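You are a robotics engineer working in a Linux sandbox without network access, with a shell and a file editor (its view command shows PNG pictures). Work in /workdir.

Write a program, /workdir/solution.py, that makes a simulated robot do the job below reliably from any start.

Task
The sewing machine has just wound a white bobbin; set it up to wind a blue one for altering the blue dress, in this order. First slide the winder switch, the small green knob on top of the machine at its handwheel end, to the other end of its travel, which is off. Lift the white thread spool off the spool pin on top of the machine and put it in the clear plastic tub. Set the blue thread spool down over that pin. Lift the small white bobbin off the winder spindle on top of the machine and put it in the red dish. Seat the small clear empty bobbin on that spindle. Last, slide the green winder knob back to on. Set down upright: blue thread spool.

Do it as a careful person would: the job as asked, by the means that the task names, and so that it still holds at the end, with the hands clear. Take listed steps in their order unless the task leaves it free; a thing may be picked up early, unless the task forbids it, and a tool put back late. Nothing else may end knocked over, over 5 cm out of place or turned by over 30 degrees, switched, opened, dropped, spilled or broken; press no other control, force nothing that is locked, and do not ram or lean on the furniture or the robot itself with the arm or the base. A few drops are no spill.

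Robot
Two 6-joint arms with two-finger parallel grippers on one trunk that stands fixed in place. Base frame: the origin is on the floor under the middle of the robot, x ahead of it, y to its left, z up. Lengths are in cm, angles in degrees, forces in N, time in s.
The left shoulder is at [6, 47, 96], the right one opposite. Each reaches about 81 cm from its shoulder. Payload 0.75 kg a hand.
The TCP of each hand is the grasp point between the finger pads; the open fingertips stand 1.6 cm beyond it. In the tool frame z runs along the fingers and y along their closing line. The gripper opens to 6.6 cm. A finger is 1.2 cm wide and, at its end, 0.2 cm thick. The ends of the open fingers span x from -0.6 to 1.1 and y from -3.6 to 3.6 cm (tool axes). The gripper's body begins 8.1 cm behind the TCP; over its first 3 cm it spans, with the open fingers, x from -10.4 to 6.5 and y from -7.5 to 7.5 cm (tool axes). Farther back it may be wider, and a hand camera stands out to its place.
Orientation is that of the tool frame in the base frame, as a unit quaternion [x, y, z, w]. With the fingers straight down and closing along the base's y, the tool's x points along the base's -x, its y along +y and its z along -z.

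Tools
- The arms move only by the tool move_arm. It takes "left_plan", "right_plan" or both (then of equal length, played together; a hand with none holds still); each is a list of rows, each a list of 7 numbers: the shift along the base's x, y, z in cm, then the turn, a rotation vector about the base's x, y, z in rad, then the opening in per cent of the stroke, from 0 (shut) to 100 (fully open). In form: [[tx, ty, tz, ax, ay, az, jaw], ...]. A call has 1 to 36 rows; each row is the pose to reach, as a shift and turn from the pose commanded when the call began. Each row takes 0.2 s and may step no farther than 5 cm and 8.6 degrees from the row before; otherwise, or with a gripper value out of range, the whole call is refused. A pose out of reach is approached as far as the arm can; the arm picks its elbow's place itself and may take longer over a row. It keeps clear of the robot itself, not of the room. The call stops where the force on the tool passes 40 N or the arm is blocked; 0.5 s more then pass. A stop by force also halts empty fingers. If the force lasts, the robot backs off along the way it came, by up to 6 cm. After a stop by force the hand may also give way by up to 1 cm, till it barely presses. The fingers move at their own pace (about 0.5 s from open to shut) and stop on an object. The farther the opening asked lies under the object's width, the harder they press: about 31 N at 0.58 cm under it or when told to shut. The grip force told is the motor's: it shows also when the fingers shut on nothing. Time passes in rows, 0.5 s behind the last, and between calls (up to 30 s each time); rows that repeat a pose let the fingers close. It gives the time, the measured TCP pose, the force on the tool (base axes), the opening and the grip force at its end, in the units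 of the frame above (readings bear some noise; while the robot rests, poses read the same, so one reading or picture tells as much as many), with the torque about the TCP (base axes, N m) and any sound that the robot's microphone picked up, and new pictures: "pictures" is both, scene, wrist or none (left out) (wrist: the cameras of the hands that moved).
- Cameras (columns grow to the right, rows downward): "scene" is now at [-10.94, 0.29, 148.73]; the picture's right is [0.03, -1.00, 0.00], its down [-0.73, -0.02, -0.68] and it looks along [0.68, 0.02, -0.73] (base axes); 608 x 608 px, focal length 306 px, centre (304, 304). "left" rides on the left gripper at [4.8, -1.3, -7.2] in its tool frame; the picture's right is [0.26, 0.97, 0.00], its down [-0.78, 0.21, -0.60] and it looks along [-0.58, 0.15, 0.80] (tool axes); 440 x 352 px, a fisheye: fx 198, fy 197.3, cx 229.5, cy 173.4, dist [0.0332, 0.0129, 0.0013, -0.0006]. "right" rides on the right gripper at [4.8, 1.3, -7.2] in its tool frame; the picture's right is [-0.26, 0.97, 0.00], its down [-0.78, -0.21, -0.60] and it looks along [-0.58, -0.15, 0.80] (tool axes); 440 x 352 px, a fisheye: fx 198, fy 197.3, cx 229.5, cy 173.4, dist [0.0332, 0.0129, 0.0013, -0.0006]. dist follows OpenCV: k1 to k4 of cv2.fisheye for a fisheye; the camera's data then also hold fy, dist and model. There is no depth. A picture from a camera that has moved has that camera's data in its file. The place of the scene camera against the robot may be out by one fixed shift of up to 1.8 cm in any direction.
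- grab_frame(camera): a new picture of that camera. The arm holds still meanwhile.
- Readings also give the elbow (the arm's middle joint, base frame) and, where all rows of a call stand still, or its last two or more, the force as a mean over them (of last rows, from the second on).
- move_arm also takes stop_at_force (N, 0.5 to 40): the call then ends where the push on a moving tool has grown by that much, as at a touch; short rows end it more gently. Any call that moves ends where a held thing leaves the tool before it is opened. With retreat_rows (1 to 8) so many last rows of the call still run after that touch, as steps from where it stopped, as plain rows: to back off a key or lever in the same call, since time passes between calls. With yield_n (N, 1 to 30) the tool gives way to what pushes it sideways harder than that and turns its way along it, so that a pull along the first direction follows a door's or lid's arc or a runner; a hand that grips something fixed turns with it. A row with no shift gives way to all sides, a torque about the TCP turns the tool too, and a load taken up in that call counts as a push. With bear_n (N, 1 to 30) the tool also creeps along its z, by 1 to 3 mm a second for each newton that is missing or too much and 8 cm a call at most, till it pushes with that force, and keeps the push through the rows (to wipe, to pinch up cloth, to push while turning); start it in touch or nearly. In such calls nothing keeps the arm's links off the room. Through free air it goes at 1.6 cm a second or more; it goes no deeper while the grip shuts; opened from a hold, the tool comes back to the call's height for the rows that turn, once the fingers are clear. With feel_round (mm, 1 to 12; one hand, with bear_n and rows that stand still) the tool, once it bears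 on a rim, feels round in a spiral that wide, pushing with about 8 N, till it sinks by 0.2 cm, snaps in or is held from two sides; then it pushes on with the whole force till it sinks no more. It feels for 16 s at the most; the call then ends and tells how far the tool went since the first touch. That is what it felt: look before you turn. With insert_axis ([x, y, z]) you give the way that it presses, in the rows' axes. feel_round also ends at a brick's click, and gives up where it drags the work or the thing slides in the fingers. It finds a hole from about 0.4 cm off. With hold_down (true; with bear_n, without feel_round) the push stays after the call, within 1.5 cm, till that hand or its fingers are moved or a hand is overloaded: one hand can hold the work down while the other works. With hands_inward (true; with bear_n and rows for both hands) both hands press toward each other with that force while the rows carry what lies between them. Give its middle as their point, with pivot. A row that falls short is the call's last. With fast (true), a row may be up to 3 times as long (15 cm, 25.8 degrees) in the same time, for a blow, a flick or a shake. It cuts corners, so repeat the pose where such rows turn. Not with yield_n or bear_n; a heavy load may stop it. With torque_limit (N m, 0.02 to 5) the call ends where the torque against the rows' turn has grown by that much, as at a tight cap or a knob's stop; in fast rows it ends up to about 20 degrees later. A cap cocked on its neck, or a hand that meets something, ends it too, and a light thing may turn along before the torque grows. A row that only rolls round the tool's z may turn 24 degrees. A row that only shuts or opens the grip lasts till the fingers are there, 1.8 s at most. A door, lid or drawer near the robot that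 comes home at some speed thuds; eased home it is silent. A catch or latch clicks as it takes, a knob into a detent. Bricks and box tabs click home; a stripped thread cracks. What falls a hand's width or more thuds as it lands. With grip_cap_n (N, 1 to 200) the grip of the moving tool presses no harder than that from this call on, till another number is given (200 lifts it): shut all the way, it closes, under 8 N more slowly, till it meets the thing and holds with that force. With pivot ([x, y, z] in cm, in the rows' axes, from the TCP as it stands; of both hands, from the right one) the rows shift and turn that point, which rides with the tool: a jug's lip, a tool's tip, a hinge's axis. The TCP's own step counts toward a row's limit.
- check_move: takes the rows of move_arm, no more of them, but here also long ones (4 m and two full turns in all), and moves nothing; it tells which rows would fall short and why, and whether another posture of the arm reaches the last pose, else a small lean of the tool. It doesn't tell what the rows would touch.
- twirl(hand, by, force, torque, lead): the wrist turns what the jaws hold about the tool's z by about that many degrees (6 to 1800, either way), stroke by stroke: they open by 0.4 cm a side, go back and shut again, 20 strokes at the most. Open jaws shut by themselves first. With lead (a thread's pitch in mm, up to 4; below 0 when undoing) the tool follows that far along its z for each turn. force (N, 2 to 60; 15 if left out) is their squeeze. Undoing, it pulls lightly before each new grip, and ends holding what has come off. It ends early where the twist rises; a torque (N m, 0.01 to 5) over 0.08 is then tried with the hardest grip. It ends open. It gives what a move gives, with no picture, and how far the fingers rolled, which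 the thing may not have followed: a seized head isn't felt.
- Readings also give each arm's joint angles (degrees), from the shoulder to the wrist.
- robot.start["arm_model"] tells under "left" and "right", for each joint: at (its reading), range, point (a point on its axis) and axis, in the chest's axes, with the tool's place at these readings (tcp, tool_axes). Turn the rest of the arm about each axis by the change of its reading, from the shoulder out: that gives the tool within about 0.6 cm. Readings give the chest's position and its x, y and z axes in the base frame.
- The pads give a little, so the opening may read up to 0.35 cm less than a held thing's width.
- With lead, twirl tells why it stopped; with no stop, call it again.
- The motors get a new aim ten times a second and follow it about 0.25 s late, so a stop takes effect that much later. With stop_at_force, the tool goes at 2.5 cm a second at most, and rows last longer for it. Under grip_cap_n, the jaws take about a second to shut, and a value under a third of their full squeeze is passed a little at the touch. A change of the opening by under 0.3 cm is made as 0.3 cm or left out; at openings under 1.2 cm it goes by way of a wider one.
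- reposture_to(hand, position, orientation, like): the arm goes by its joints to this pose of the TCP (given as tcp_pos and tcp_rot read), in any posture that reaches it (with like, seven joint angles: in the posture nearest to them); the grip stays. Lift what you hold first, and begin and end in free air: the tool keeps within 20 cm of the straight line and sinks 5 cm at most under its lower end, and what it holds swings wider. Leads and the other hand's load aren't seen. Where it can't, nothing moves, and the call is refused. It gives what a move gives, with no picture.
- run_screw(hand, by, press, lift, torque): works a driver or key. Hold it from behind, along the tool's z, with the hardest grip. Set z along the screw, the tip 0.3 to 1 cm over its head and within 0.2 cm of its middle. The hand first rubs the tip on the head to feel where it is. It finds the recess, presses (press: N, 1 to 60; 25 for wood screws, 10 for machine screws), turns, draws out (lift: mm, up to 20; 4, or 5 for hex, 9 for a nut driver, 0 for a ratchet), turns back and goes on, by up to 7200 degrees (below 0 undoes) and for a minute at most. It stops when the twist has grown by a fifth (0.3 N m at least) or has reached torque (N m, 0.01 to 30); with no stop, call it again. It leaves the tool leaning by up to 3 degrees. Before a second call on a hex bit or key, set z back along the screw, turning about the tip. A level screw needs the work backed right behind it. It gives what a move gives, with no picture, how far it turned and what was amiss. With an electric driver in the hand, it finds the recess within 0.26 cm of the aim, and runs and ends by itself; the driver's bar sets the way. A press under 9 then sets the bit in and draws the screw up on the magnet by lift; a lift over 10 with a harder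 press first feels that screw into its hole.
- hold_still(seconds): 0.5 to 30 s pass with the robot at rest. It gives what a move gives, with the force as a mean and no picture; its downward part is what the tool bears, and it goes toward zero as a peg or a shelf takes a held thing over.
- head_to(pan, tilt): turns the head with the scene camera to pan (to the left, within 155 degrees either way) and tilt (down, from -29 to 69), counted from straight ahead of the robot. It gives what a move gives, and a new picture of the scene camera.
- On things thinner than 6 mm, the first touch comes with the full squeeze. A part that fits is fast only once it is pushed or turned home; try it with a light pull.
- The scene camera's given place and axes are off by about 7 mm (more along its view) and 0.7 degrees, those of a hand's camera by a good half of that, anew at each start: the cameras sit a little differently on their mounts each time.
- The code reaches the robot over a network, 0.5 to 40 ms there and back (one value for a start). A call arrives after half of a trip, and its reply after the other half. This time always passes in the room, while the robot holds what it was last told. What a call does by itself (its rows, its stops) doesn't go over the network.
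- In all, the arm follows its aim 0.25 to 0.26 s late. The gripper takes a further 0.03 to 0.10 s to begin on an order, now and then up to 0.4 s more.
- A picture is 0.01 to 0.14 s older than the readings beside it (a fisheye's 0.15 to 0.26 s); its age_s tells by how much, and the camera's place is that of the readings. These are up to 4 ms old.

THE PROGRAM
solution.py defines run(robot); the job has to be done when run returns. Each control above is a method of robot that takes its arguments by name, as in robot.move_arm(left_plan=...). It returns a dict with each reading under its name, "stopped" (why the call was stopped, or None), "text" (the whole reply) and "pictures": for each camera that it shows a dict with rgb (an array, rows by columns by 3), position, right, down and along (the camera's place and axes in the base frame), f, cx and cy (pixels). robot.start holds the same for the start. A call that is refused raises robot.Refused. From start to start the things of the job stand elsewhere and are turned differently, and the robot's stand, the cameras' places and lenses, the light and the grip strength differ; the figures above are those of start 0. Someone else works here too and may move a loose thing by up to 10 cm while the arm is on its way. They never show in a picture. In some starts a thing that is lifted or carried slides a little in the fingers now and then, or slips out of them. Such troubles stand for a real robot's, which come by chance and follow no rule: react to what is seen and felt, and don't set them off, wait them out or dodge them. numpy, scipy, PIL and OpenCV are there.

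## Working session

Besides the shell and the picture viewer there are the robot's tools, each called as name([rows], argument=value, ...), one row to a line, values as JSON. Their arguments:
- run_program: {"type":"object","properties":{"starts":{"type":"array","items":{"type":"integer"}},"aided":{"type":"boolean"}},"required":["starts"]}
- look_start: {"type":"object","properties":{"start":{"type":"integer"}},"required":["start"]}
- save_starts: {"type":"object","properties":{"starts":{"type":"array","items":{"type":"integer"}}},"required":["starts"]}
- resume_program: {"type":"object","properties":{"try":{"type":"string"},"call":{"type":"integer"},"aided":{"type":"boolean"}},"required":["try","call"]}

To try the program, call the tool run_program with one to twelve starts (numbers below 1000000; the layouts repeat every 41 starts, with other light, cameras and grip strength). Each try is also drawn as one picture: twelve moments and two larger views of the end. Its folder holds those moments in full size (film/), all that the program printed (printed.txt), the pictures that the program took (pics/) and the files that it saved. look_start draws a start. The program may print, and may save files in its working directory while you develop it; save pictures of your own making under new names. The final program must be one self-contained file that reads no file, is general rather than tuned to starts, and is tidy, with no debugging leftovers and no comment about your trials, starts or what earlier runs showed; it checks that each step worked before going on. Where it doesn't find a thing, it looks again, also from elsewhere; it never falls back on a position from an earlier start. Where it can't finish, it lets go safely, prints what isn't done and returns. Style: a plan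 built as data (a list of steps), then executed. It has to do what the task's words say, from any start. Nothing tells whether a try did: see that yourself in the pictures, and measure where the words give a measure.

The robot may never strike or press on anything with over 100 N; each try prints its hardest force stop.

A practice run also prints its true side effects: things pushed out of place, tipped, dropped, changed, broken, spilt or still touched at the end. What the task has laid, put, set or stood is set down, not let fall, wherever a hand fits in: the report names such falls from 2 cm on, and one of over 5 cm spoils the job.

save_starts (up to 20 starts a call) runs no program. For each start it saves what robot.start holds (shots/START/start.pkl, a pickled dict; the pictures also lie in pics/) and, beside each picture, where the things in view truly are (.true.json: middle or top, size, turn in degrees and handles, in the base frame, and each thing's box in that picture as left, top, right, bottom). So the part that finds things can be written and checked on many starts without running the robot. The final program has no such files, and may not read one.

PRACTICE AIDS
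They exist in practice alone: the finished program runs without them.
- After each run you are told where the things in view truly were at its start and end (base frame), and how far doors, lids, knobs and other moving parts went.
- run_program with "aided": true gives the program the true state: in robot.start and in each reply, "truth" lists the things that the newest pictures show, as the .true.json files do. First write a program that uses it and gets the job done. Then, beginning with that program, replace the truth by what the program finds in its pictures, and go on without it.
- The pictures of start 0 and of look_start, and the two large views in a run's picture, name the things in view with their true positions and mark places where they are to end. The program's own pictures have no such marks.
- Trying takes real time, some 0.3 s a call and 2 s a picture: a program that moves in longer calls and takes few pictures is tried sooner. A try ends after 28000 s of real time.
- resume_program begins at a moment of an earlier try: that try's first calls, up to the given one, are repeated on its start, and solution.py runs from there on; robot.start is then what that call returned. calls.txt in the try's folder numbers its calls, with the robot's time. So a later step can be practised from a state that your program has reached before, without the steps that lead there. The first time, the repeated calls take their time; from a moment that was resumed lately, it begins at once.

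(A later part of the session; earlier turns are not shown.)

```bash
cd /workdir; awk '/== thread_onto/{on=1} /== let_go/{if(on)exit} on' runs/019_start37/log.txt | sed 's/off \[[^]]*\] left \[[^]]*\] \[[^]]*\]//; s/dq \[[^]]*\]//; s/array//g; s/  */ /g; s/load blue spool//' | cut -c1-150 > /tmp/t.txt; head -32 /tmp/t.txt; echo ...; grep -A3 " C at" /tmp/t.txt | grep -E "look" | sed -E 's/.*grip/grip/'; tail -12 /tmp/t.txt
```

```text
== thread_onto call68 ['left', '']
 way (([ 2. , 8.5, 28.3]), -70, 0)
 route 3
 l call70 t184 n38 at [ 2.04 8.77 38.93] err [ 0.1 0.04 -0.05] w 2.73 F [5.5, -2.8, 2.3]
 fit#77 call71 pale/blue/pale/lit/dark share 0.72 n 223 moved [ 0.41 0.08 -0.1 ] [ 0.33 -2. -0. ]
 fit#78 call71 pale/blue/pale/lit/dark share 0.63 n 220 moved [ 0.5 0.03 -0.15] [-0.29 -1.69 -0. ]
 fit#79 call71 pale/blue/pale/lit/dark share 0.62 n 220 moved [ 0.51 0.03 -0.16] [-0.35 -1.66 -0. ]
 fit#80 call71 machine share 0.78 n 282 moved 0.08 [ 0.1 -0.03 0.1 ]
 look True tool [ 2.05 8.67 39.02]  grip [0.08 0.05 1.21] tilt 28.4 foot [ 2.32 8.07 34.95] axis [-0.83 1.99]
 l call72 t186 n2 at [ 1.91 9.08 38.31] err [0.12 0.12 0.11] w 2.73 F [6.3, -3.4, 3.6]
 l call73 t188 n2 at [ 1.76 9.12 38.15] err [-0.02 0.16 -0.04] w 2.73 F [-2.9, 2.0, -5.6]
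 l call74 t189 n2 at [ 1.71 9. 38.17] err [-0.07 0.04 -0.03] w 2.73 F [1.9, -0.8, -0.9]
 l call75 t191 n2 at [ 1.74 8.97 38.12] err [-0.04 0.01 -0.07] w 2.73 F [-1.2, -1.7, -2.5]
 fit#81 call76 pale/blue/pale/lit/dark share 0.66 n 222 moved [ 0.05 0.06 -0.03] [0.55 0.16 0. ]
 fit#82 call76 pale/blue/pale/lit/dark share 0.66 n 219 moved [ 0.06 0.07 -0.04] [0.56 0.27 0. ]
 fit#83 call76 pale/blue/pale/lit/dark share 0.66 n 219 moved [ 0.06 0.07 -0.04] [0.57 0.28 0. ]
 fit#84 call76 machine share 0.80 n 254 moved 0.04 [-0.02 0.07 -0.04]
 look True tool [ 1.77 8.97 38.12]  grip [0.04 0.08 1.26] tilt 28.6 foot [ 2.05 8.5 33.98] axis [-0.3 -0.55]
 l call77 t194 n6 C at [ 1.84 9.05 37.41] err [0.11 0.04 0.58] w 2.73 F [1.6, -1.1, 5.5]
 fit#85 call78 pale/blue/pale/lit/dark share 0.65 n 220 moved [ 0.02 0.02 -0.02] [ 0.01 0.06 -0. ]
 fit#86 call78 pale/blue/pale/lit/dark share 0.66 n 219 moved [ 0.02 0.02 -0.02] [ 0.02 0.11 -0. ]
 fit#87 call78 pale/blue/pale/lit/dark share 0.65 n 219 moved [ 0.02 0.02 -0.02] [ 0.02 0.11 -0. ]
 fit#88 call78 machine share 0.82 n 247 moved 0.04 [0.04 0.05 0. ]
 look True tool [ 1.86 9.04 37.42]  grip [0.02 0.1 1.3 ] tilt 28.7 foot [ 2.17 8.42 33.29] axis [-0.29 1.09]
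 l call79 t197 n2 at [ 1.94 9.03 37.78] err [ 0.08 -0.01 -0.25] w 2.73 F [-3.7, 3.4, -8.0]
 fit#89 call80 pale/blue/pale/lit/dark share 0.65 n 220 moved [ 0.01 0.01 -0.01] [ 0.13 0.1 -0. ]
 fit#90 call80 pale/blue/pale/lit/dark share 0.65 n 220 moved [ 0.01 0.01 -0.01] [ 0.13 0.11 -0. ]
 fit#91 call80 pale/blue/pale/lit/dark share 0.65 n 220 moved [ 0.01 0.01 -0.01] [ 0.13 0.12 -0. ]
 fit#92 call80 machine share 0.79 n 254 moved 0.04 [ 0.04 -0.03 0.01]
 look True tool [ 1.91 9.04 37.77]  grip [0.01 0.1 1.31] tilt 28.8 foot [ 2.22 8.45 33.62] axis [-0.35 0.59]
 l call81 t200 n2 at [ 1.82 9.08 38.14] err [ 0.11 0.03 -0.11] w 2.73 F [4.2, -1.6, 2.1]
 l call82 t202 n2 at [ 1.75 9.07 38.23] err [ 0.04 0.02 -0.02] w 2.73 F [-0.1, 0.4, -4.3]
...
 fit#282 call225 pale/blue/pale/lit/dark share 0.65 n 220 moved [0. 0. 0.] [ 0.02 -0.14 -0. ]
 fit#283 call225 pale/blue/pale/lit/dark share 0.65 n 220 moved [0. 0. 0.] [ 0.03 -0.14 -0. ]
 fit#284 call225 machine share 0.79 n 256 moved 0.05 [-0.06 0.03 0.02]
 look True tool [ 1.85 8.79 38.02]  grip [0.03 0.1 1.29] tilt 28.5 foot [ 2.15 8.26 33.88] axis [-0.19 0.05]
 l call226 t406 n2 at [ 1.79 8.72 38.06] err [-0.04 -0.01 0.06] w 2.7 F [-4.2, 2.9, -6.0]
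 l call227 t409 n6 C at [ 1.89 8.82 36.95] err [0.07 0.1 0.1 ] w 2.7 F [-5.1, 2.9, -7.2]
 fit#285 call228 pale/blue/pale/lit/dark share 0.67 n 218 moved [-0. -0. -0.] [-0.07 0.09 -0. ]
 fit#286 call228 pale/blue/pale/lit/dark share 0.67 n 219 moved [ 0. -0. -0.01] [-0.07 0.09 -0. ]
 fit#287 call228 pale/blue/pale/lit/dark share 0.67 n 218 moved [-0. -0.01 -0. ] [-0.12 0.08 -0. ]
 fit#288 call228 machine share 0.85 n 249 moved 0.04 [0.06 0. 0.01]
 look True tool [ 1.89 8.8 36.97]  grip [0.02 0.1 1.29] tilt 28.5 foot [ 2.17 8.24 32.83] axis [0.11 0.3 ]
 l call229 t416 n22 C at [ 1.86 8.76 32.36] err [0.03 0.03 0.32] w 2.7 F [-2.9, 1.6, -4.7]
```

```bash
cd /workdir; ls; ls dev dev/src; wc -l dev/src/*; cat dev/mk.sh
```

```text
dev
pics
runs
shots
solution.py
start0
dev:
F.npy
G1.pkl
ba.py
cal.py
data.py
e1.py
e2.py
e3.py
ed.py
eng.py
fba.py
final_candidate.py
geo.py
kin.py
kit.py
lagan.py
lg.sh
lib.py
mk.sh
mock.py
model0.py
mont.py
pk.sh
runs.py
rv.py
sets.py
sl.py
src
src_v1
wrap.py

dev/src:
a_geometry.py
b_models.py
c_vision.py
d_arm.py
e_room.py
f_finding.py
g_handling.py
h_steps.py
  102 dev/src/a_geometry.py
  132 dev/src/b_models.py
  208 dev/src/c_vision.py
  349 dev/src/d_arm.py
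  135 dev/src/e_room.py
  205 dev/src/f_finding.py
  257 dev/src/g_handling.py
  116 dev/src/h_steps.py
 1504 total
#!/bin/bash
cd /workdir; cat dev/src/*.py > solution.py; [ "$1" = final ] || cat dev/wrap.py dev/sets.py >> solution.py; python -c "import ast;ast.parse(open('/workdir/solution.py').read())"; wc -l solution.py
```

```bash
cd /workdir; cat dev/src/g_handling.py
```

```text
# ---------------------------------------------------------------- handling

# Where a thing is to stand: places to choose from, how far it may lean, how high the hand comes and goes,
# and the peg that it goes over.
Berth = namedtuple('Berth', 'places leans hover rise peg', defaults=[None])


def peg_berth(peg):
    return Berth([peg.seat], (0,), peg.tip - peg.seat[2] + 1.5, 0, peg)


def vessel_berth(vessel):
    if vessel.name == 'tub':
        spots = [(0, 0), (1.5, 0), (-1.5, 0), (0, 0.8), (0, -0.8), (3, 0), (-3, 0)]
        return Berth([carried(vessel.pose, (x, y, vessel.floor)) for x, y in spots], (0, 7, 14, 20), 7, 4)
    return Berth([carried(vessel.pose, (0, 0, vessel.floor))], (0, 10, 20), 6, 1)


def spare_berth(giver, taker):
    """Free places where one arm can leave a thing for itself or the other to take anew."""
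    room = giver.room
    if giver is taker and giver.side == 'right':
        places = np.array(list(product((-11, -7, -3, 1), (-15, -19, -23, -27, -31, -35), [0.0])))
        free = room.boxes().gaps(places + 2 * UP)[:, 1:].min(1)
        return Berth(places[np.argsort(-free)[:4]], (0, 10, 20), 3, 0)
    middle = np.mean([arm.base(arm.state)[1, 3] for arm in room.arms.values()])
    return Berth([np.array([-0.8, np.clip(middle + shift, 13.5, 22), TOP.level]) for shift in (0, -2, 2)],
                 (0, 14), 2, 0)


def grasp(kind, frame, tilt):
    """The tool pose that holds a thing whose foot is at `frame`, with the fingers tilted toward that frame's x."""
    turn = pointing(0, tilt)
    return frame @ pose(UP * kind.grip - turn @ kind.pad, turn)


def holding(kind, held, place, heading, lean=0):
    """The tool pose at which a thing, held at pose `held`, stands at a place and leans by so many degrees."""
    lifted = place + UP * kind.radius * abs(np.sin(lean * DEG))
    return pose(lifted, about_z(heading * DEG) @ about_y(lean * DEG)) @ inv(held)


def best_way(arm, berth, thing, held):
    """The merit and the (place, heading, lean) of the best way to stand a thing, held so, in a berth."""
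    options, places = [], [place for place in berth.places if arm.distance(place) < REACH]
    for (index, place), heading, lean in product(enumerate(places), HEADINGS, berth.leans):
        tool = holding(thing.kind, held, place, heading, lean)
        dislike = 0.03 * index + lean / (60 if berth.rise > 2 else 25) + abs(twist(arm, tool)) / 400
        poses = [raised(tool, berth.hover), tool, backed(raised(tool, berth.rise), 3)]
        options.append((dislike, poses, (place, heading, lean)))
    return rank(arm, options, thing.kind.opening, arm.room.boxes([thing], [berth.peg.seat] if berth.peg else []))


def tilts_for(arm, thing, berth):
    """The merit of each tilt of the grasp with which the arm can stand a thing in a berth."""
    kind = thing.kind
    merits = {tilt: best_way(arm, berth, thing, inv(grasp(kind, np.eye(4), tilt)))[0]
              for tilt in kind.tilts if tilt <= kind.steepest or not berth.peg}
    return {tilt: merit for tilt, merit in merits.items() if merit > -np.inf}


def lift_for(thing):
    return thing.peg.tip - thing.peg.seat[2] + 1.2 if thing.peg else 1.5


def best_grasp(arm, thing, tilts):
    """The merit and the (frame, tilt) of the best grasp, given the merits of the tilts."""
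    kind, options = thing.kind, []
    if thing.upright:
        frames = [pose(thing.pose[:3, 3], about_z(heading * DEG)) for heading in HEADINGS]
    else:
        ends = thing.pose, thing.pose @ pose(UP * kind.height, np.diag([1, -1, -1]))
        frames = [end @ pose(turn=about_z(roll * DEG)) for end in ends for roll in (0, -12, 12)]
    for frame, (tilt, merit) in product(frames, tilts.items()):
        tool = grasp(kind, frame, tilt)
        dislike = 1 - merit + tilt / 100 + abs(twist(arm, tool)) / 400 + abs(tool[2, 1])
        options.append((dislike, [backed(tool, 5), tool, raised(tool, lift_for(thing))], (frame, tilt)))
    return rank(arm, options, kind.opening, arm.room.boxes([thing], [thing.peg.seat] if thing.peg else []))


def take(arm, thing, frame, tilt):
    """Picks a thing up, looking at it anew on the way in."""
    kind, peg = thing.kind, thing.peg
    use(arm)
    arm.opening = kind.opening
    arm.travel(arm.joints_for(backed(grasp(kind, frame, tilt), 5)))
    thing.pose = frame
    for distance, shift in ((2, 0.7), (0, 0.3), (0, 0.1)):
        arm.look()
        seen = sight(arm, thing, 0.05 if peg else shift, 0.03 if thing.on_machine else 0.15)
        if not seen and not peg:
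            thing.lose()
        if thing.pose is None or norm(thing.pose[:2, 3] - frame[:2, 3]) > 1.5:
            raise Trouble(f'the {thing.name} is no longer where it was')
        arm.settle(backed(grasp(kind, thing.pose, tilt), distance), 0.12 + 0.1 * distance,
                   kind.height / 10 + 0.2 * distance)
    arm.grip(2 * kind.radius + 0.5, rows=2)
    arm.grip(0, rows=5)
    if abs(arm.width - 2 * kind.radius) > 0.6:
        arm.grip(kind.opening)
        thing.lose()
        raise Trouble(f'the fingers did not close on the {thing.name}')
    lift = lift_for(thing)
    thing.pose, thing.peg, arm.load = inv(arm.tool) @ thing.pose, None, thing
    thing.pose[1, 3] -= carried(thing.pose, UP * kind.grip)[1]
    arm.slide(raised(arm.tool, lift), pace=0.6, free=not peg)
    arm.look()


def foot(arm):
    return (arm.tool @ arm.load.pose)[:3, 3]


def lower(arm, target, depth):
    """Lowers the tool to a pose and `depth` beyond; gives how far above that it was held up."""
    arm.slide(raised(target, -depth), pace=0.35, free=False)
    return arm.tool[2, 3] - target[2, 3] + depth


def let_go(arm, rise=0.0, peg=None):
    """Takes the pressure off, opens the fingers, draws back and checks that the thing stands there."""
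    thing, place = arm.load, foot(arm)
    arm.follow([arm.joints], free=False)
    arm.load = None
    thing.pose, thing.peg = pose(peg.seat if peg else np.r_[place[:2], arm.room.surface_under(place).level]), peg
    try:
        arm.grip(2 * thing.kind.radius + 0.4, rows=3)
        arm.grip(thing.kind.opening, rows=2)
        if rise:
            arm.slide(raised(arm.tool, rise))
        arm.slide(backed(arm.tool, 3))
    except Trouble:
        arm.opening = thing.kind.opening
        draw_back(arm)
    arm.look()
    if not sight(arm, thing, 0.1 if peg else 0.4, 0.2):
        thing.lose()
        raise Trouble(f'the {thing.name} is not seen where it was put')
    if peg and thing.pose[2, 3] > peg.seat[2] + 0.4:
        raise Trouble(f'the {thing.name} is not down on its seat')


def way_into(arm, berth):
    way = best_way(arm, berth, arm.load, arm.load.pose)[1]
    if way is None:
        raise Trouble(f'the {arm.side} hand has no room to set the {arm.load.name} down')
    return way


def check_vessel(arm, vessel):
    """Finds a vessel again in the arm's last picture; gives how far off its known place it is."""
    before = vessel.pose[:3, 3]
    if not sight(arm, vessel, 0.7, 0.25):
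        vessel.lose()
    if vessel.pose is None or norm(vessel.pose[:2, 3] - before[:2]) > 2:
        raise Trouble(f'the {vessel.name} is no longer where it was')
    return vessel.pose[:3, 3] - before


def stand_in(arm, berth, vessel=None):
    """Stands the held thing in a berth, which may be in a vessel."""
    thing = arm.load
    use(arm)
    place, heading, lean = way_into(arm, berth)
    arm.travel(arm.joints_for(raised(holding(thing.kind, thing.pose, place, heading, lean), berth.hover)))
    arm.look()
    if vessel:
        place = place + check_vessel(arm, vessel)
    target = holding(thing.kind, thing.pose, place, heading, lean)
    if arm.ease([target], arm.width, arm.room.boxes()) < -0.2:
        raise Trouble(f'the {thing.name} has shifted in the fingers')
    arm.settle(raised(target, 0.8), 0.2, 0.3)
    if not any(lower(arm, target, depth) > 0.25 for depth in (0.3, 0.6, 0.9, 1.2, 1.5)):
        if vessel:
            vessel.lose()
        raise Trouble(f'the {thing.name} finds nothing to stand on')
    let_go(arm, berth.rise)


# Offsets (forward, left) at which a hole is tried on its peg, one after another.
PECKS = [(0, 0), (0, 0), (0.08, 0), (-0.08, 0), (0, 0), (0.16, 0), (0.04, 0.07), (0.04, -0.07), (-0.16, 0),
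         (0.24, 0), (0.12, 0.07), (0.12, -0.07), (-0.08, 0.07), (-0.08, -0.07), (0.32, 0), (-0.24, 0)]


def thread_onto(arm, peg):
    """Lowers the held thing over a peg down to its seat, and lets go."""
    thing, berth, length = arm.load, peg_berth(peg), peg.tip - peg.seat[2]
    _, heading, _ = way_into(arm, berth)

    def over(place, height):
        return raised(holding(thing.kind, thing.pose, place, heading), height)

    arm.travel(arm.joints_for(over(peg.seat, berth.hover)))
    for forward, left in PECKS:
        aim = peg.seat + about_z(heading * DEG) @ (forward, left, 0)
        for height in (0.6, 0.35, 0.35):
            arm.look()
            if arm.ease([over(aim, 0)], arm.width, arm.room.boxes(spots=[peg.seat])) < -0.2:
                raise Trouble(f'the {thing.name} has shifted in the fingers')
            miss = foot(arm) - aim - UP * length
            if norm(miss[:2]) < 0.06 and 0.1 < miss[2] < 0.6:
                break
            arm.settle(over(aim, length + height), 0.05, 0.2)
        seated = over(aim, 0)
        held_up = lower(arm, raised(seated, length), 0.8)
        arm.look()
        if held_up < 0.55 and foot(arm)[2] < peg.tip - 0.3:
            break
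        arm.slide(raised(arm.tool, peg.tip + 0.4 - foot(arm)[2]))
    else:
        stand_in(arm, spare_berth(arm, arm))
        raise Trouble(f'the {thing.name} does not go onto its peg')
    for depth in (0.4, 1.0, 1.6):
        if 0.25 < lower(arm, seated, depth) < depth + 0.12:
            break
    let_go(arm, peg=peg)


def sits_well(arm, berth):
    """Whether the thing is held so that it can go into the berth."""
    thing = arm.load
    tilt = np.arccos(-thing.pose[2, 2]) / DEG
    return (not berth.peg or tilt < thing.kind.steepest + 6) and best_way(arm, berth, thing, thing.pose)[1] is not None


def fetch(room, thing, berth):
    """Gets a thing into a hand, fit for its berth, if need be by way of a spare place; gives that arm."""
    tilts = {arm: tilts_for(arm, thing, berth) for arm in room.arms.values()}
    placer = max(tilts, key=lambda arm: max(tilts[arm].values(), default=-np.inf))
    if not tilts[placer]:
        raise Trouble(f'no hand reaches the place for the {thing.name}')
    for detour in (0.8, 3, 3):
        holder = room.holder(thing)
        if holder and sits_well(holder, berth):
            return holder
        if holder:
            stand_in(holder, spare_berth(holder, placer))
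        merit, way, taker = ablest(room, lambda arm: best_grasp(arm, thing, tilts[arm]))
        if merit < 0.3 - detour:
            relay = ablest(room, lambda arm: best_grasp(arm, thing, tilts_for(arm, thing, spare_berth(arm, placer))))
            if relay[0] - detour > merit:
                _, way, taker = relay
        if way is None:
            raise Trouble(f'no hand has room at the {thing.name}')
        take(taker, thing, *way)
    raise Trouble(f'the {thing.name} does not sit well in the fingers')


def draw_back(arm):
    """After a mishap, takes a hand a little way out of where it is."""
    if norm(arm.joints - arm.home) > 0.1:
        tool = arm.tool
        ways = [raised(tool, 6), raised(tool, 3), backed(tool, 4)] if arm.load else [backed(tool, 4), raised(tool, 3)]
        with suppress(Trouble):
            arm.slide(choose(arm, [(index, [way], way) for index, way in enumerate(ways)], arm.width))
```

```bash
cd /workdir; cat dev/src/h_steps.py
```

```text
# ---------------------------------------------------------------- the steps

def read_switch(arm):
    """Where along its slot the winder knob stands."""
    arm.look()
    ground, middle = arm.ground(arm.state), (SWITCH['on'] + SWITCH['off']) / 2
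    fit = arm.view.fit(KNOB, ground @ pose(middle), doubt(0, (0.7, 0.03, 0.03)))
    if fit.share < 0.5:
        raise Trouble('the winder knob is not to be seen')
    return (inv(ground) @ fit.pose)[:3, 3]


def set_switch(room, to):
    """Sets the fingers around the knob and pushes it with one of them to an end of its slot."""
    end, kind = SWITCH[to], KNOB_KIND
    middle = (SWITCH['on'] + SWITCH['off']) / 2
    way = (end - middle) / norm(end - middle)

    def at(place, heading, tilt):
        return grasp(kind, pose(place, about_z(heading * DEG)), tilt)

    options = []
    for side, askew, tilt in product((90, -90), range(-30, 31, 10), kind.tilts):
        hand = side + askew, tilt
        tools = [*(at(place, *hand) for place in SWITCH.values()), backed(at(middle, *hand), 4)]
        options.append((abs(askew) / 40 + tilt / 150 + 0.5 * (side < 0), tools, hand))
    arm = ablest(room, lambda arm: rank(arm, options, kind.opening, room.boxes(spots=SWITCH.values())))[2]
    use(arm)
    hand = choose(arm, options, kind.opening, SWITCH.values())
    arm.opening, room.switch = kind.opening, None
    arm.travel(arm.joints_for(backed(at(middle, *hand), 4)))
    knob = read_switch(arm)
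    for push, tolerance in ((0.3, 0.04), (0.55, 0.07), (0.8, 0.1), (1.2, 0.15)):
        if (end - knob) @ way > 0.04:
            arm.settle(backed(at(knob, *hand), 1.5), 0.2, 0.5)
            arm.settle(at(knob, *hand), 0.15, 0.2)
            arm.grip(2 * kind.radius + 0.5, rows=2)
            arm.slide(at(end + way * (0.25 + push), *hand), pace=0.3, free=False)
            arm.slide(at(end, *hand), pace=0.3, free=False)
            arm.grip(kind.opening, rows=2)
            arm.slide(backed(arm.tool, 3))
            knob = read_switch(arm)
        if (end - knob) @ way < tolerance:
            room.switch = to
            return
    raise Trouble(f'the winder knob does not stay at {to}')


def put_in(room, name, vessel):
    thing, vessel = room.things[name], room.things[vessel]
    for wanted in (vessel, thing):
        if wanted.pose is None:
            search(room, wanted)
    if room.holder(thing) or not vessel.holds(thing.pose[:3, 3]):
        arm = fetch(room, thing, vessel_berth(vessel))
        stand_in(arm, vessel_berth(vessel), vessel)
        check_vessel(arm, vessel)
        if not vessel.holds(thing.pose[:3, 3]):
            raise Trouble(f'the {name} is not in the {vessel.name}')


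def put_on(room, name, peg):
    thing = room.things[name]
    if thing.pose is None:
        search(room, thing)
    if thing.peg is not peg or thing.pose[2, 3] > peg.seat[2] + 0.4:
        thread_onto(fetch(room, thing, peg_berth(peg)), peg)


def clear_hands(room):
    """Sets down what a hand still holds and takes both arms back."""
    for arm in room.arms.values():
        if arm.load:
            stand_in(arm, spare_berth(arm, arm))
    for arm in room.arms.values():
        rest(arm)


PLAN = [
    ('find the sewing machine', find_machine, {}),
    ('slide the winder switch to off', set_switch, {'to': 'off'}),
    ('put the white spool in the tub', put_in, {'name': 'white spool', 'vessel': 'tub'}),
    ('set the blue spool on the pin', put_on, {'name': 'blue spool', 'peg': PIN}),
    ('put the white bobbin in the dish', put_in, {'name': 'white bobbin', 'vessel': 'dish'}),
    ('seat the clear bobbin on the spindle', put_on, {'name': 'clear bobbin', 'peg': SPINDLE}),
    ('slide the winder switch to on', set_switch, {'to': 'on'}),
    ('take the hands clear', clear_hands, {}),
]
TRIES = 8


def attempt(room, step, arguments):
    """Runs a step till it works; gives what stood in the way if it never does."""
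    for _ in range(TRIES):
        try:
            return step(room, **arguments)
        except Lost as trouble:
            return trouble
        except (Trouble, room.robot.Refused) as trouble:
            reason = trouble
        for arm in room.arms.values():
            draw_back(arm)
    return reason


def run(robot):
    room = Room(robot)
    for index, (what, step, arguments) in enumerate(PLAN):
        trouble = attempt(room, step, arguments)
        if trouble:
            print(f'not done: {what} ({trouble})')
            attempt(room, clear_hands, {})
            for later, _, _ in PLAN[index + 1:-1]:
                print(f'not done: {later}')
            return
    print('done: the machine is set up to wind the blue bobbin')
```

```bash
cd /workdir; cat dev/src/d_arm.py
```

```text
# ---------------------------------------------------------------- arms

UPPER_ARM, FOREARM, HAND, STROKE, REACH = np.array([5.955, 0, 30]), 30.0, 19.974, 6.6, 81
SHOULDERS = {'left': (6, 47, 96), 'right': (6, -47, 96)}
EASY_JOINTS = np.array([(-150, 150), (-85, 68), (25, 170), (-165, 165), (12, 122), (-168, 168)]) * DEG
EASY_MARGINS = np.array([10, 10, 28, 20, 18, 15]) * DEG
LINK_WEIGHTS = np.array([7.8, 7.8, 8.8])


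def chain(joints):
    """From the shoulder: the tool pose, the elbow, the wrist, and gravity's torque on each joint (N m)."""
    waist = about_z(joints[0])
    upper = waist @ about_y(joints[1])
    fore = upper @ about_y(joints[2])
    rolled = fore @ about_z(joints[3])
    tool = rolled @ about_y(joints[4]) @ about_z(joints[5])
    elbow = upper @ UPPER_ARM
    wrist = elbow + FOREARM * fore[:, 2]
    centres = np.array([elbow / 2, (elbow + wrist) / 2, wrist + tool @ (-1.5, 0, 8)])
    axes = np.array([UP, waist[:, 1], waist[:, 1], fore[:, 2], rolled[:, 1], tool[:, 2]])
    shoulder, forearm, hand = (LINK_WEIGHTS[k:] @ (centres[k:] - joint) for k, joint in enumerate((0, elbow, wrist)))
    moments = np.array([shoulder, shoulder, forearm, hand, hand, hand]) / 100
    torques = axes[:, 1] * moments[:, 0] - axes[:, 0] * moments[:, 1]
    return pose(wrist + HAND * tool[:, 2], tool), elbow, wrist, torques


def unchain(tool):
    """The joint angles for a tool pose seen from the shoulder; out of reach, those of the stretched arm."""
    wrist = tool[:3, 3] - HAND * tool[:3, 2]
    upper, crook = norm(UPPER_ARM), np.arctan2(UPPER_ARM[0], UPPER_ARM[2])
    bend = np.arccos(np.clip((wrist @ wrist - upper ** 2 - FOREARM ** 2) / (2 * upper * FOREARM), -1, 1))
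    waist = np.arctan2(wrist[1], wrist[0])
    shoulder = (np.arctan2(norm(wrist[:2]), wrist[2]) - crook
                - np.arctan2(FOREARM * np.sin(bend), upper + FOREARM * np.cos(bend)))
    rest = (about_z(waist) @ about_y(shoulder + bend + crook)).T @ tool[:3, :3]
    return np.array([waist, shoulder, bend + crook, np.arctan2(rest[1, 2], rest[0, 2]),
                     np.arccos(np.clip(rest[2, 2], -1, 1)), np.arctan2(rest[2, 1], -rest[2, 0])])


@lru_cache(maxsize=None)
def hand_points(width):
    """Points on the hand's surface in the tool frame."""
    tips = FINGER[[0, 1, 2, 3, 2, 3]]
    roots = FINGER[[4, 6, 5, 7, 9, 7]]
    finger = np.vstack([tips + (roots - tips) * share for share in np.linspace(0, 1, 7)] + [KNUCKLE[::3]])
    body = [*product((-3.2, 0, 3.2), np.linspace(-7.5, 7.5, 9), (-7.3, -11.5)),
            *product((4.2, 6.5), (-2.4, 0, 2.4), (-6.6, -8.8, -11)),
            *product((-10.6, -8, -5.5), (-2.4, 0, 2.4), (-8.1, -13))]
    return np.vstack([(finger + (0, width / 2, 0)) * (1, side, 1) for side in (-1, 1)] + [body])


def find_path(start, goal, clear):
    """Stops on a way between two postures that is clear all along, found by growing a tree from each."""
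    def open_between(a, b):
        return all(clear(joints) for joints in np.linspace(a, b, 3 + int(np.abs(b - a).max() / (2 * DEG)))[1:])

    def nearest(tree, joints):
        return min(tree, key=lambda branch: norm(branch[-1] - joints))

    if open_between(start, goal):
        return [goal]
    trees, dice = ([[start]], [[goal]]), np.random.default_rng(0)
    for turn in range(500):
        spread = np.array([10, 20, 25, 20, 20, 20]) * DEG
        aim = np.clip(start + (goal - start) * dice.random() + spread * dice.normal(size=6), *EASY_JOINTS.T)
        branch = nearest(trees[turn % 2], aim)
        tip = branch[-1] + (aim - branch[-1]) * min(1, dice.uniform(5, 30) * DEG / norm(aim - branch[-1]))
        if not open_between(branch[-1], tip):
            continue
        trees[turn % 2].append(branch + [tip])
        other = nearest(trees[1 - turn % 2], tip)
        if open_between(tip, other[-1]):
            path = (branch + [tip] + other[::-1])[::-1 if turn % 2 else 1]
            stops = [0]
            while stops[-1] < len(path) - 1:
                onward = range(len(path) - 1, stops[-1] + 1, -1)
                stops.append(next((k for k in onward if open_between(path[stops[-1]], path[k])), stops[-1] + 1))
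            return [path[k] for k in stops[1:]]
    return None


class Lag:
    """Learns how far the joints come to rest from their command, by their load and the way they last moved.

    The state has four gains a joint, then a twist for what is not known of the commanded pose itself.
    """

    def __init__(self):
        gains = [(0, 0, -0.15, 0), (0, 0.1, -0.4, -0.09), (0, 0.2, -0.3, -0.05),
                 (0, -1.7, -0.2, 0), (0, -0.9, -0.2, 0), (0, 0, -0.2, 0)]
        spreads = [(0.05, 0, 0.08, 0), (0.2, 0.04, 0.2, 0.04), (0.2, 0.06, 0.12, 0.03),
                   (0.2, 0.6, 0.08, 0.05), (0.2, 0.4, 0.08, 0.05), (0.2, 0.4, 0.08, 0)]
        self.state = np.r_[np.ravel(gains) * DEG, np.zeros(6)]
        self.cov = np.diag(np.r_[np.ravel(spreads) * DEG, np.zeros(6)] ** 2)
        self.forget(0.2, 0.15)

    def forget(self, turn, shift):
        self.state[24:] = self.cov[24:] = self.cov[:, 24:] = 0
        self.cov[24:, 24:] = doubt(turn, shift)

    @staticmethod
    def terms(joints, ways):
        tool, _, _, torques = chain(joints)
        moves = [chain(joints + 1e-5 * unit)[0] for unit in np.eye(6)]
        jacobian = np.array([np.r_[rotvec(moved @ inv(tool)), moved[:3, 3] - tool[:3, 3]] for moved in moves]).T / 1e-5
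        own = np.c_[np.ones(6), torques, ways, ways * np.abs(torques)]
        return np.c_[(np.eye(6)[:, :, None] * own).reshape(6, 24), np.linalg.pinv(jacobian, 1e-3)]

    def expected(self, joints, ways):
        return self.terms(joints, ways) @ self.state

    def learn(self, joints, ways, lags, travel):
        self.cov[:24, :24] += np.diag(np.tile([1, 0, 0.3, 0], 6)) * DEG ** 2 * (0.0005 + 0.01 * min(norm(travel), 1))
        self.cov[24:, 24:] += doubt(0.01, 0.005)
        terms = self.terms(joints, ways)[ways != 0]
        noise = terms[:, 24:] @ doubt(0.13, 0.045) @ terms[:, 24:].T + np.eye(len(terms)) * (0.06 * DEG) ** 2
        gain = self.cov @ terms.T @ inv(terms @ self.cov @ terms.T + noise)
        self.state = self.state + gain @ (lags[ways != 0] - terms @ self.state)
        self.cov = self.cov - gain @ terms @ self.cov


class Arm:
    """One arm.  It learns from its camera where its hand truly is, and moves that hand in the machine's frame."""

    # The state: joint offsets, joint give per N m, the machine's x, y, z and yaw, and a leftover twist of the tool.
    OFFSETS, GIVE, STAND, LEFTOVER = slice(0, 6), slice(6, 12), slice(12, 16), slice(16, 22)

    def __init__(self, room, side):
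        self.room, self.side = room, side
        self.shoulder = pose(SHOULDERS[side])
        self.state = np.r_[np.zeros(12), room.stand, np.zeros(6)]
        self.cov = np.diag(np.r_[DEG * np.array([0.8, 0.8, 0.8, 3.5, 2, 2, 0, 0.08, 0.12, 0.5, 0.5, 0]),
                                 1.5, 1.5, 0.7, 0.8 * DEG, np.zeros(6)] ** 2)
        self.drift = doubt(0.2, 0.08)
        self.cov[self.LEFTOVER, self.LEFTOVER] = self.drift
        self.lag = Lag()
        self.load = self.mount = self.view = None
        self.read(room.robot.start)
        self.command, self.opening, self.home = self.reading, STROKE, self.joints
        self.last_look, self.awake = self.joints, False

    # -- where the hand is

    def read(self, reply):
        turn = Rotation.from_quat(reply[self.side + '_tcp_rot']).as_matrix()
        self.reading = pose(reply[self.side + '_tcp_pos'], turn)
        self.joints = unchain(inv(self.shoulder) @ self.reading)
        self.width = reply[self.side + '_width']

    def base(self, state):
        """The shoulder's pose in the machine's frame."""
        return inv(pose(state[self.STAND][:3], about_z(state[self.STAND][3]))) @ self.shoulder

    def distance(self, place):
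        """How far a place is from the shoulder, seen from above."""
        return norm(self.base(self.state)[:2, 3] - place[:2])

    def tool_at(self, joints, state):
        true_joints = joints + state[self.OFFSETS] + state[self.GIVE] * chain(joints)[3]
        return self.base(state) @ chain(true_joints)[0] @ screw(state[self.LEFTOVER])

    @property
    def tool(self):
        return self.tool_at(self.joints, self.state)

    def joints_for(self, tool):
        joints = unchain(inv(self.base(self.state)) @ tool @ screw(-self.state[self.LEFTOVER]))
        joints -= self.state[self.OFFSETS]
        return joints - self.state[self.GIVE] * chain(joints)[3]

    def ground(self, state):
        """The machine's pose in the camera's frame."""
        return inv(self.tool_at(self.joints, state) @ self.mount)

    def look(self):
        """Takes a picture, and brings the hand's place and that of its load up to date."""
        picture = self.room.robot.grab_frame(camera=self.side)['pictures'][self.side]
        view = self.view = View(picture)
        if not self.awake:
            self.find_mount(view)
        view.cover(fingers(round(self.width, 1)), inv(self.mount), 4)
        if self.load:
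            self.find_load(view)
            view.cover(self.load.parts, inv(self.mount) @ self.load.pose, 2)
        return self.find_self(view)

    def find_mount(self, view):
        fit = view.fit(fingers(round(self.width, 2)), inv(view.camera) @ self.reading, doubt(0.4, 0.4))
        if fit.share < 0.6:
            raise Trouble(f'the {self.side} camera does not show its fingers clearly')
        self.mount = inv(fit.pose)

    def find_load(self, view):
        thing, guess = self.load, inv(self.mount) @ self.load.pose
        grip = carried(inv(thing.pose), thing.kind.pad)
        fits = []
        for turn, shift in ((3, 0.15), (10, 0.5), (25, 0.9)):
            fits.append(view.fit(thing.parts, guess, doubt((1, turn, 0), (shift, 0.05, shift), grip)))
            if fits[-1].share > 0.75:
                break
        fit = max(fits, key=lambda fit: fit.share - 0.08 * norm(unscrew(inv(guess) @ fit.pose)))
        if fit.share > 0.45:
            thing.pose = self.mount @ fit.pose

    def find_self(self, view):
        kept = np.exp(-norm(self.joints - self.last_look) / 0.8)
        self.last_look = self.joints
        fade = np.ones(len(self.state))
        fade[self.LEFTOVER] = kept
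        self.state, self.cov = self.state * fade, self.cov * np.outer(fade, fade)
        self.cov[self.LEFTOVER, self.LEFTOVER] += self.drift * (1.05 - kept ** 2)
        guess = self.ground(self.state)
        slopes = np.array([unscrew(inv(guess) @ self.ground(self.state + 1e-4 * unit)) / 1e-4
                           for unit in np.eye(len(self.state))]).T
        others = [(thing.parts, guess @ thing.pose) for thing in self.room.placed() if thing.on_machine]
        cov = self.cov.copy()
        for needed in (0.5, 0.6):
            prior = slopes @ cov @ slopes.T
            fit = view.fit(self.room.landmarks(), guess, prior, others=others)
            if fit.count < 40:
                return False
            if fit.share > needed:
                break
            cov[self.LEFTOVER, self.LEFTOVER] += 20 * self.drift
        else:
            return False
        gain = cov @ slopes.T @ inv(prior)
        for _ in range(3):
            self.state = self.state + gain @ unscrew(inv(self.ground(self.state)) @ fit.pose)
        self.cov = cov + gain @ (fit.cov - prior) @ gain.T
        return True

    # -- what it can do

    def gaps(self, joints, width, boxes):
        """The gap between the arm, with its load, and each of the boxes."""
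        tool, elbow, wrist, _ = chain(joints + self.state[self.OFFSETS])
        points = hand_points(round(width, 1))
        low = points[:, 2] > -0.7
        if self.load:
            held = carried(self.load.pose, self.load.hull)
            points, low = np.vstack([points, held]), np.r_[low, np.ones(len(held), bool)]
        links = np.vstack([np.linspace(elbow, wrist, 7), np.linspace(wrist, carried(tool, (0, 0, -13)), 3)])
        gaps = boxes.gaps(carried(self.base(self.state), np.vstack([carried(tool, points), links])))
        gaps[-len(links):] -= 4
        gaps[np.ix_(np.nonzero(low)[0], boxes.bearing)] += 1.5
        return gaps.min(0)

    def ease(self, tools, width, boxes):
        """How well the arm can take all these poses: 1 is with ease, below 0 not at all."""
        postures = np.array([self.joints_for(tool) for tool in tools])
        ease = (np.minimum(postures - EASY_JOINTS[:, 0], EASY_JOINTS[:, 1] - postures) / EASY_MARGINS).min()
        if ease < 0 or np.abs(np.diff(postures, axis=0)).max(initial=0) > 60 * DEG:
            return min(ease, -0.01)
        return min(ease, 1, *((self.gaps(joints, width, boxes).min() - 0.3) / 1.2 for joints in postures))

    def route(self, goal):
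        """Postures that lead to the goal.  The farther the hand is from both ends, the wider it keeps of things."""
        width, boxes = max(self.width, self.opening), self.room.boxes()
        ends = [(chain(joints)[0][:3, 3], self.gaps(joints, width, boxes)) for joints in (self.joints, goal)]

        def clear(joints, care):
            place = chain(joints)[0][:3, 3]
            wanted = [gaps - 0.3 + 0.25 * care * norm(place - end) for end, gaps in ends]
            return (self.gaps(joints, width, boxes) > np.min([care * boxes.margins, *wanted], 0)).all()

        for care in (1, 0.6, 0.3):
            stops = find_path(self.joints, goal, partial(clear, care=care))
            if stops:
                return stops
        raise Trouble(f'the {self.side} arm finds no clear way')

    # -- moving

    def send(self, commands, **options):
        """Plays commanded poses as rows."""
        for first in range(0, len(commands), 36):
            batch = commands[first:first + 36]
            rows = [np.r_[command[:3, 3] - self.command[:3, 3], rotvec(command @ inv(self.command)),
                          100 * self.opening / STROKE].tolist() for command in batch]
            reply = self.room.robot.move_arm(**{self.side + '_plan': rows}, pictures='none', **options)
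            self.read(reply)
            self.command = batch[-1]
            if reply['stopped']:
                self.command = self.reading
                self.lag.forget(1, 1)
            if self.load and self.width < 2 * self.load.kind.radius - 0.7:
                thing, self.load = self.load, None
                thing.pose = self.tool @ thing.pose
                thing.lose()
                raise Dropped(f'the {thing.name} left the fingers')
            if reply['stopped']:
                raise Trouble(f"the {self.side} arm stopped: {reply['stopped']}")

    def follow(self, track, free=True):
        """Leads the joints along a track with their lag made up for, then leaves them held by friction alone."""
        start = anchor = self.joints
        ways, aims = np.zeros(6), []
        for joints in track:
            turned = np.abs(joints - anchor) > 0.04 * DEG
            ways, anchor = np.where(turned, np.sign(joints - anchor), ways), np.where(turned, joints, anchor)
            aims.append(joints - self.lag.expected(joints, ways))
        commands = [self.command]
        for aim in aims + [aims[-1]] + [track[-1] - self.lag.expected(track[-1], np.zeros(6))] * 2:
            last, command = commands[-1], self.shoulder @ chain(aim)[0]
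            step = unscrew(inv(last) @ command)
            count = int(max(norm(step[3:]) / 4.5, norm(step[:3]) / (8 * DEG))) + 1
            commands += [last @ screw(step * k / count) for k in range(1, count)] + [command]
        self.send(commands[1:])
        if free:
            self.lag.learn(self.joints, ways, self.joints - aims[-1], track[-1] - start)

    @staticmethod
    def pacing(rows):
        """Shares of a move, row by row, that start and end softly."""
        share = np.linspace(0, 1, max(int(np.ceil(1.5 * rows)), 2) + 1)[1:]
        return share ** 2 * (3 - 2 * share)

    def travel(self, goal):
        """Goes to a posture by a clear way."""
        track, start = [], self.joints
        for stop in self.route(goal):
            length = norm(chain(stop)[0][:3, 3] - chain(start)[0][:3, 3])
            rows = max(length / 3.5, np.abs(stop - start).max() / (7 * DEG))
            track += [start + (stop - start) * share for share in self.pacing(rows + 1)]
            start = stop
        self.follow(track)

    def slide(self, target, pace=1.2, free=True):
        """Moves the tool straight to a pose, at `pace` cm a row."""
        start = self.tool
        shift, spin = target[:3, 3] - start[:3, 3], rotvec(target @ inv(start))
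        self.follow([self.joints_for(pose(start[:3, 3] + shift * share,
                                          Rotation.from_rotvec(spin * share).as_matrix() @ start[:3, :3]))
                     for share in self.pacing(max(norm(shift) / pace, norm(spin) / (4 * DEG)))], free)

    def settle(self, target, across=0.06, upward=0.1):
        """Moves to a pose, and corrects until the tool is within these distances of it."""
        for _ in range(5):
            miss = self.tool[:3, 3] - target[:3, 3]
            if norm(miss[:2]) < across and abs(miss[2]) < upward and norm(rotvec(target @ inv(self.tool))) < DEG:
                break
            self.slide(target)

    def grip(self, opening, rows=4, **options):
        self.opening = float(np.clip(opening, 0, STROKE))
        self.send([self.command] * rows, **options)
```

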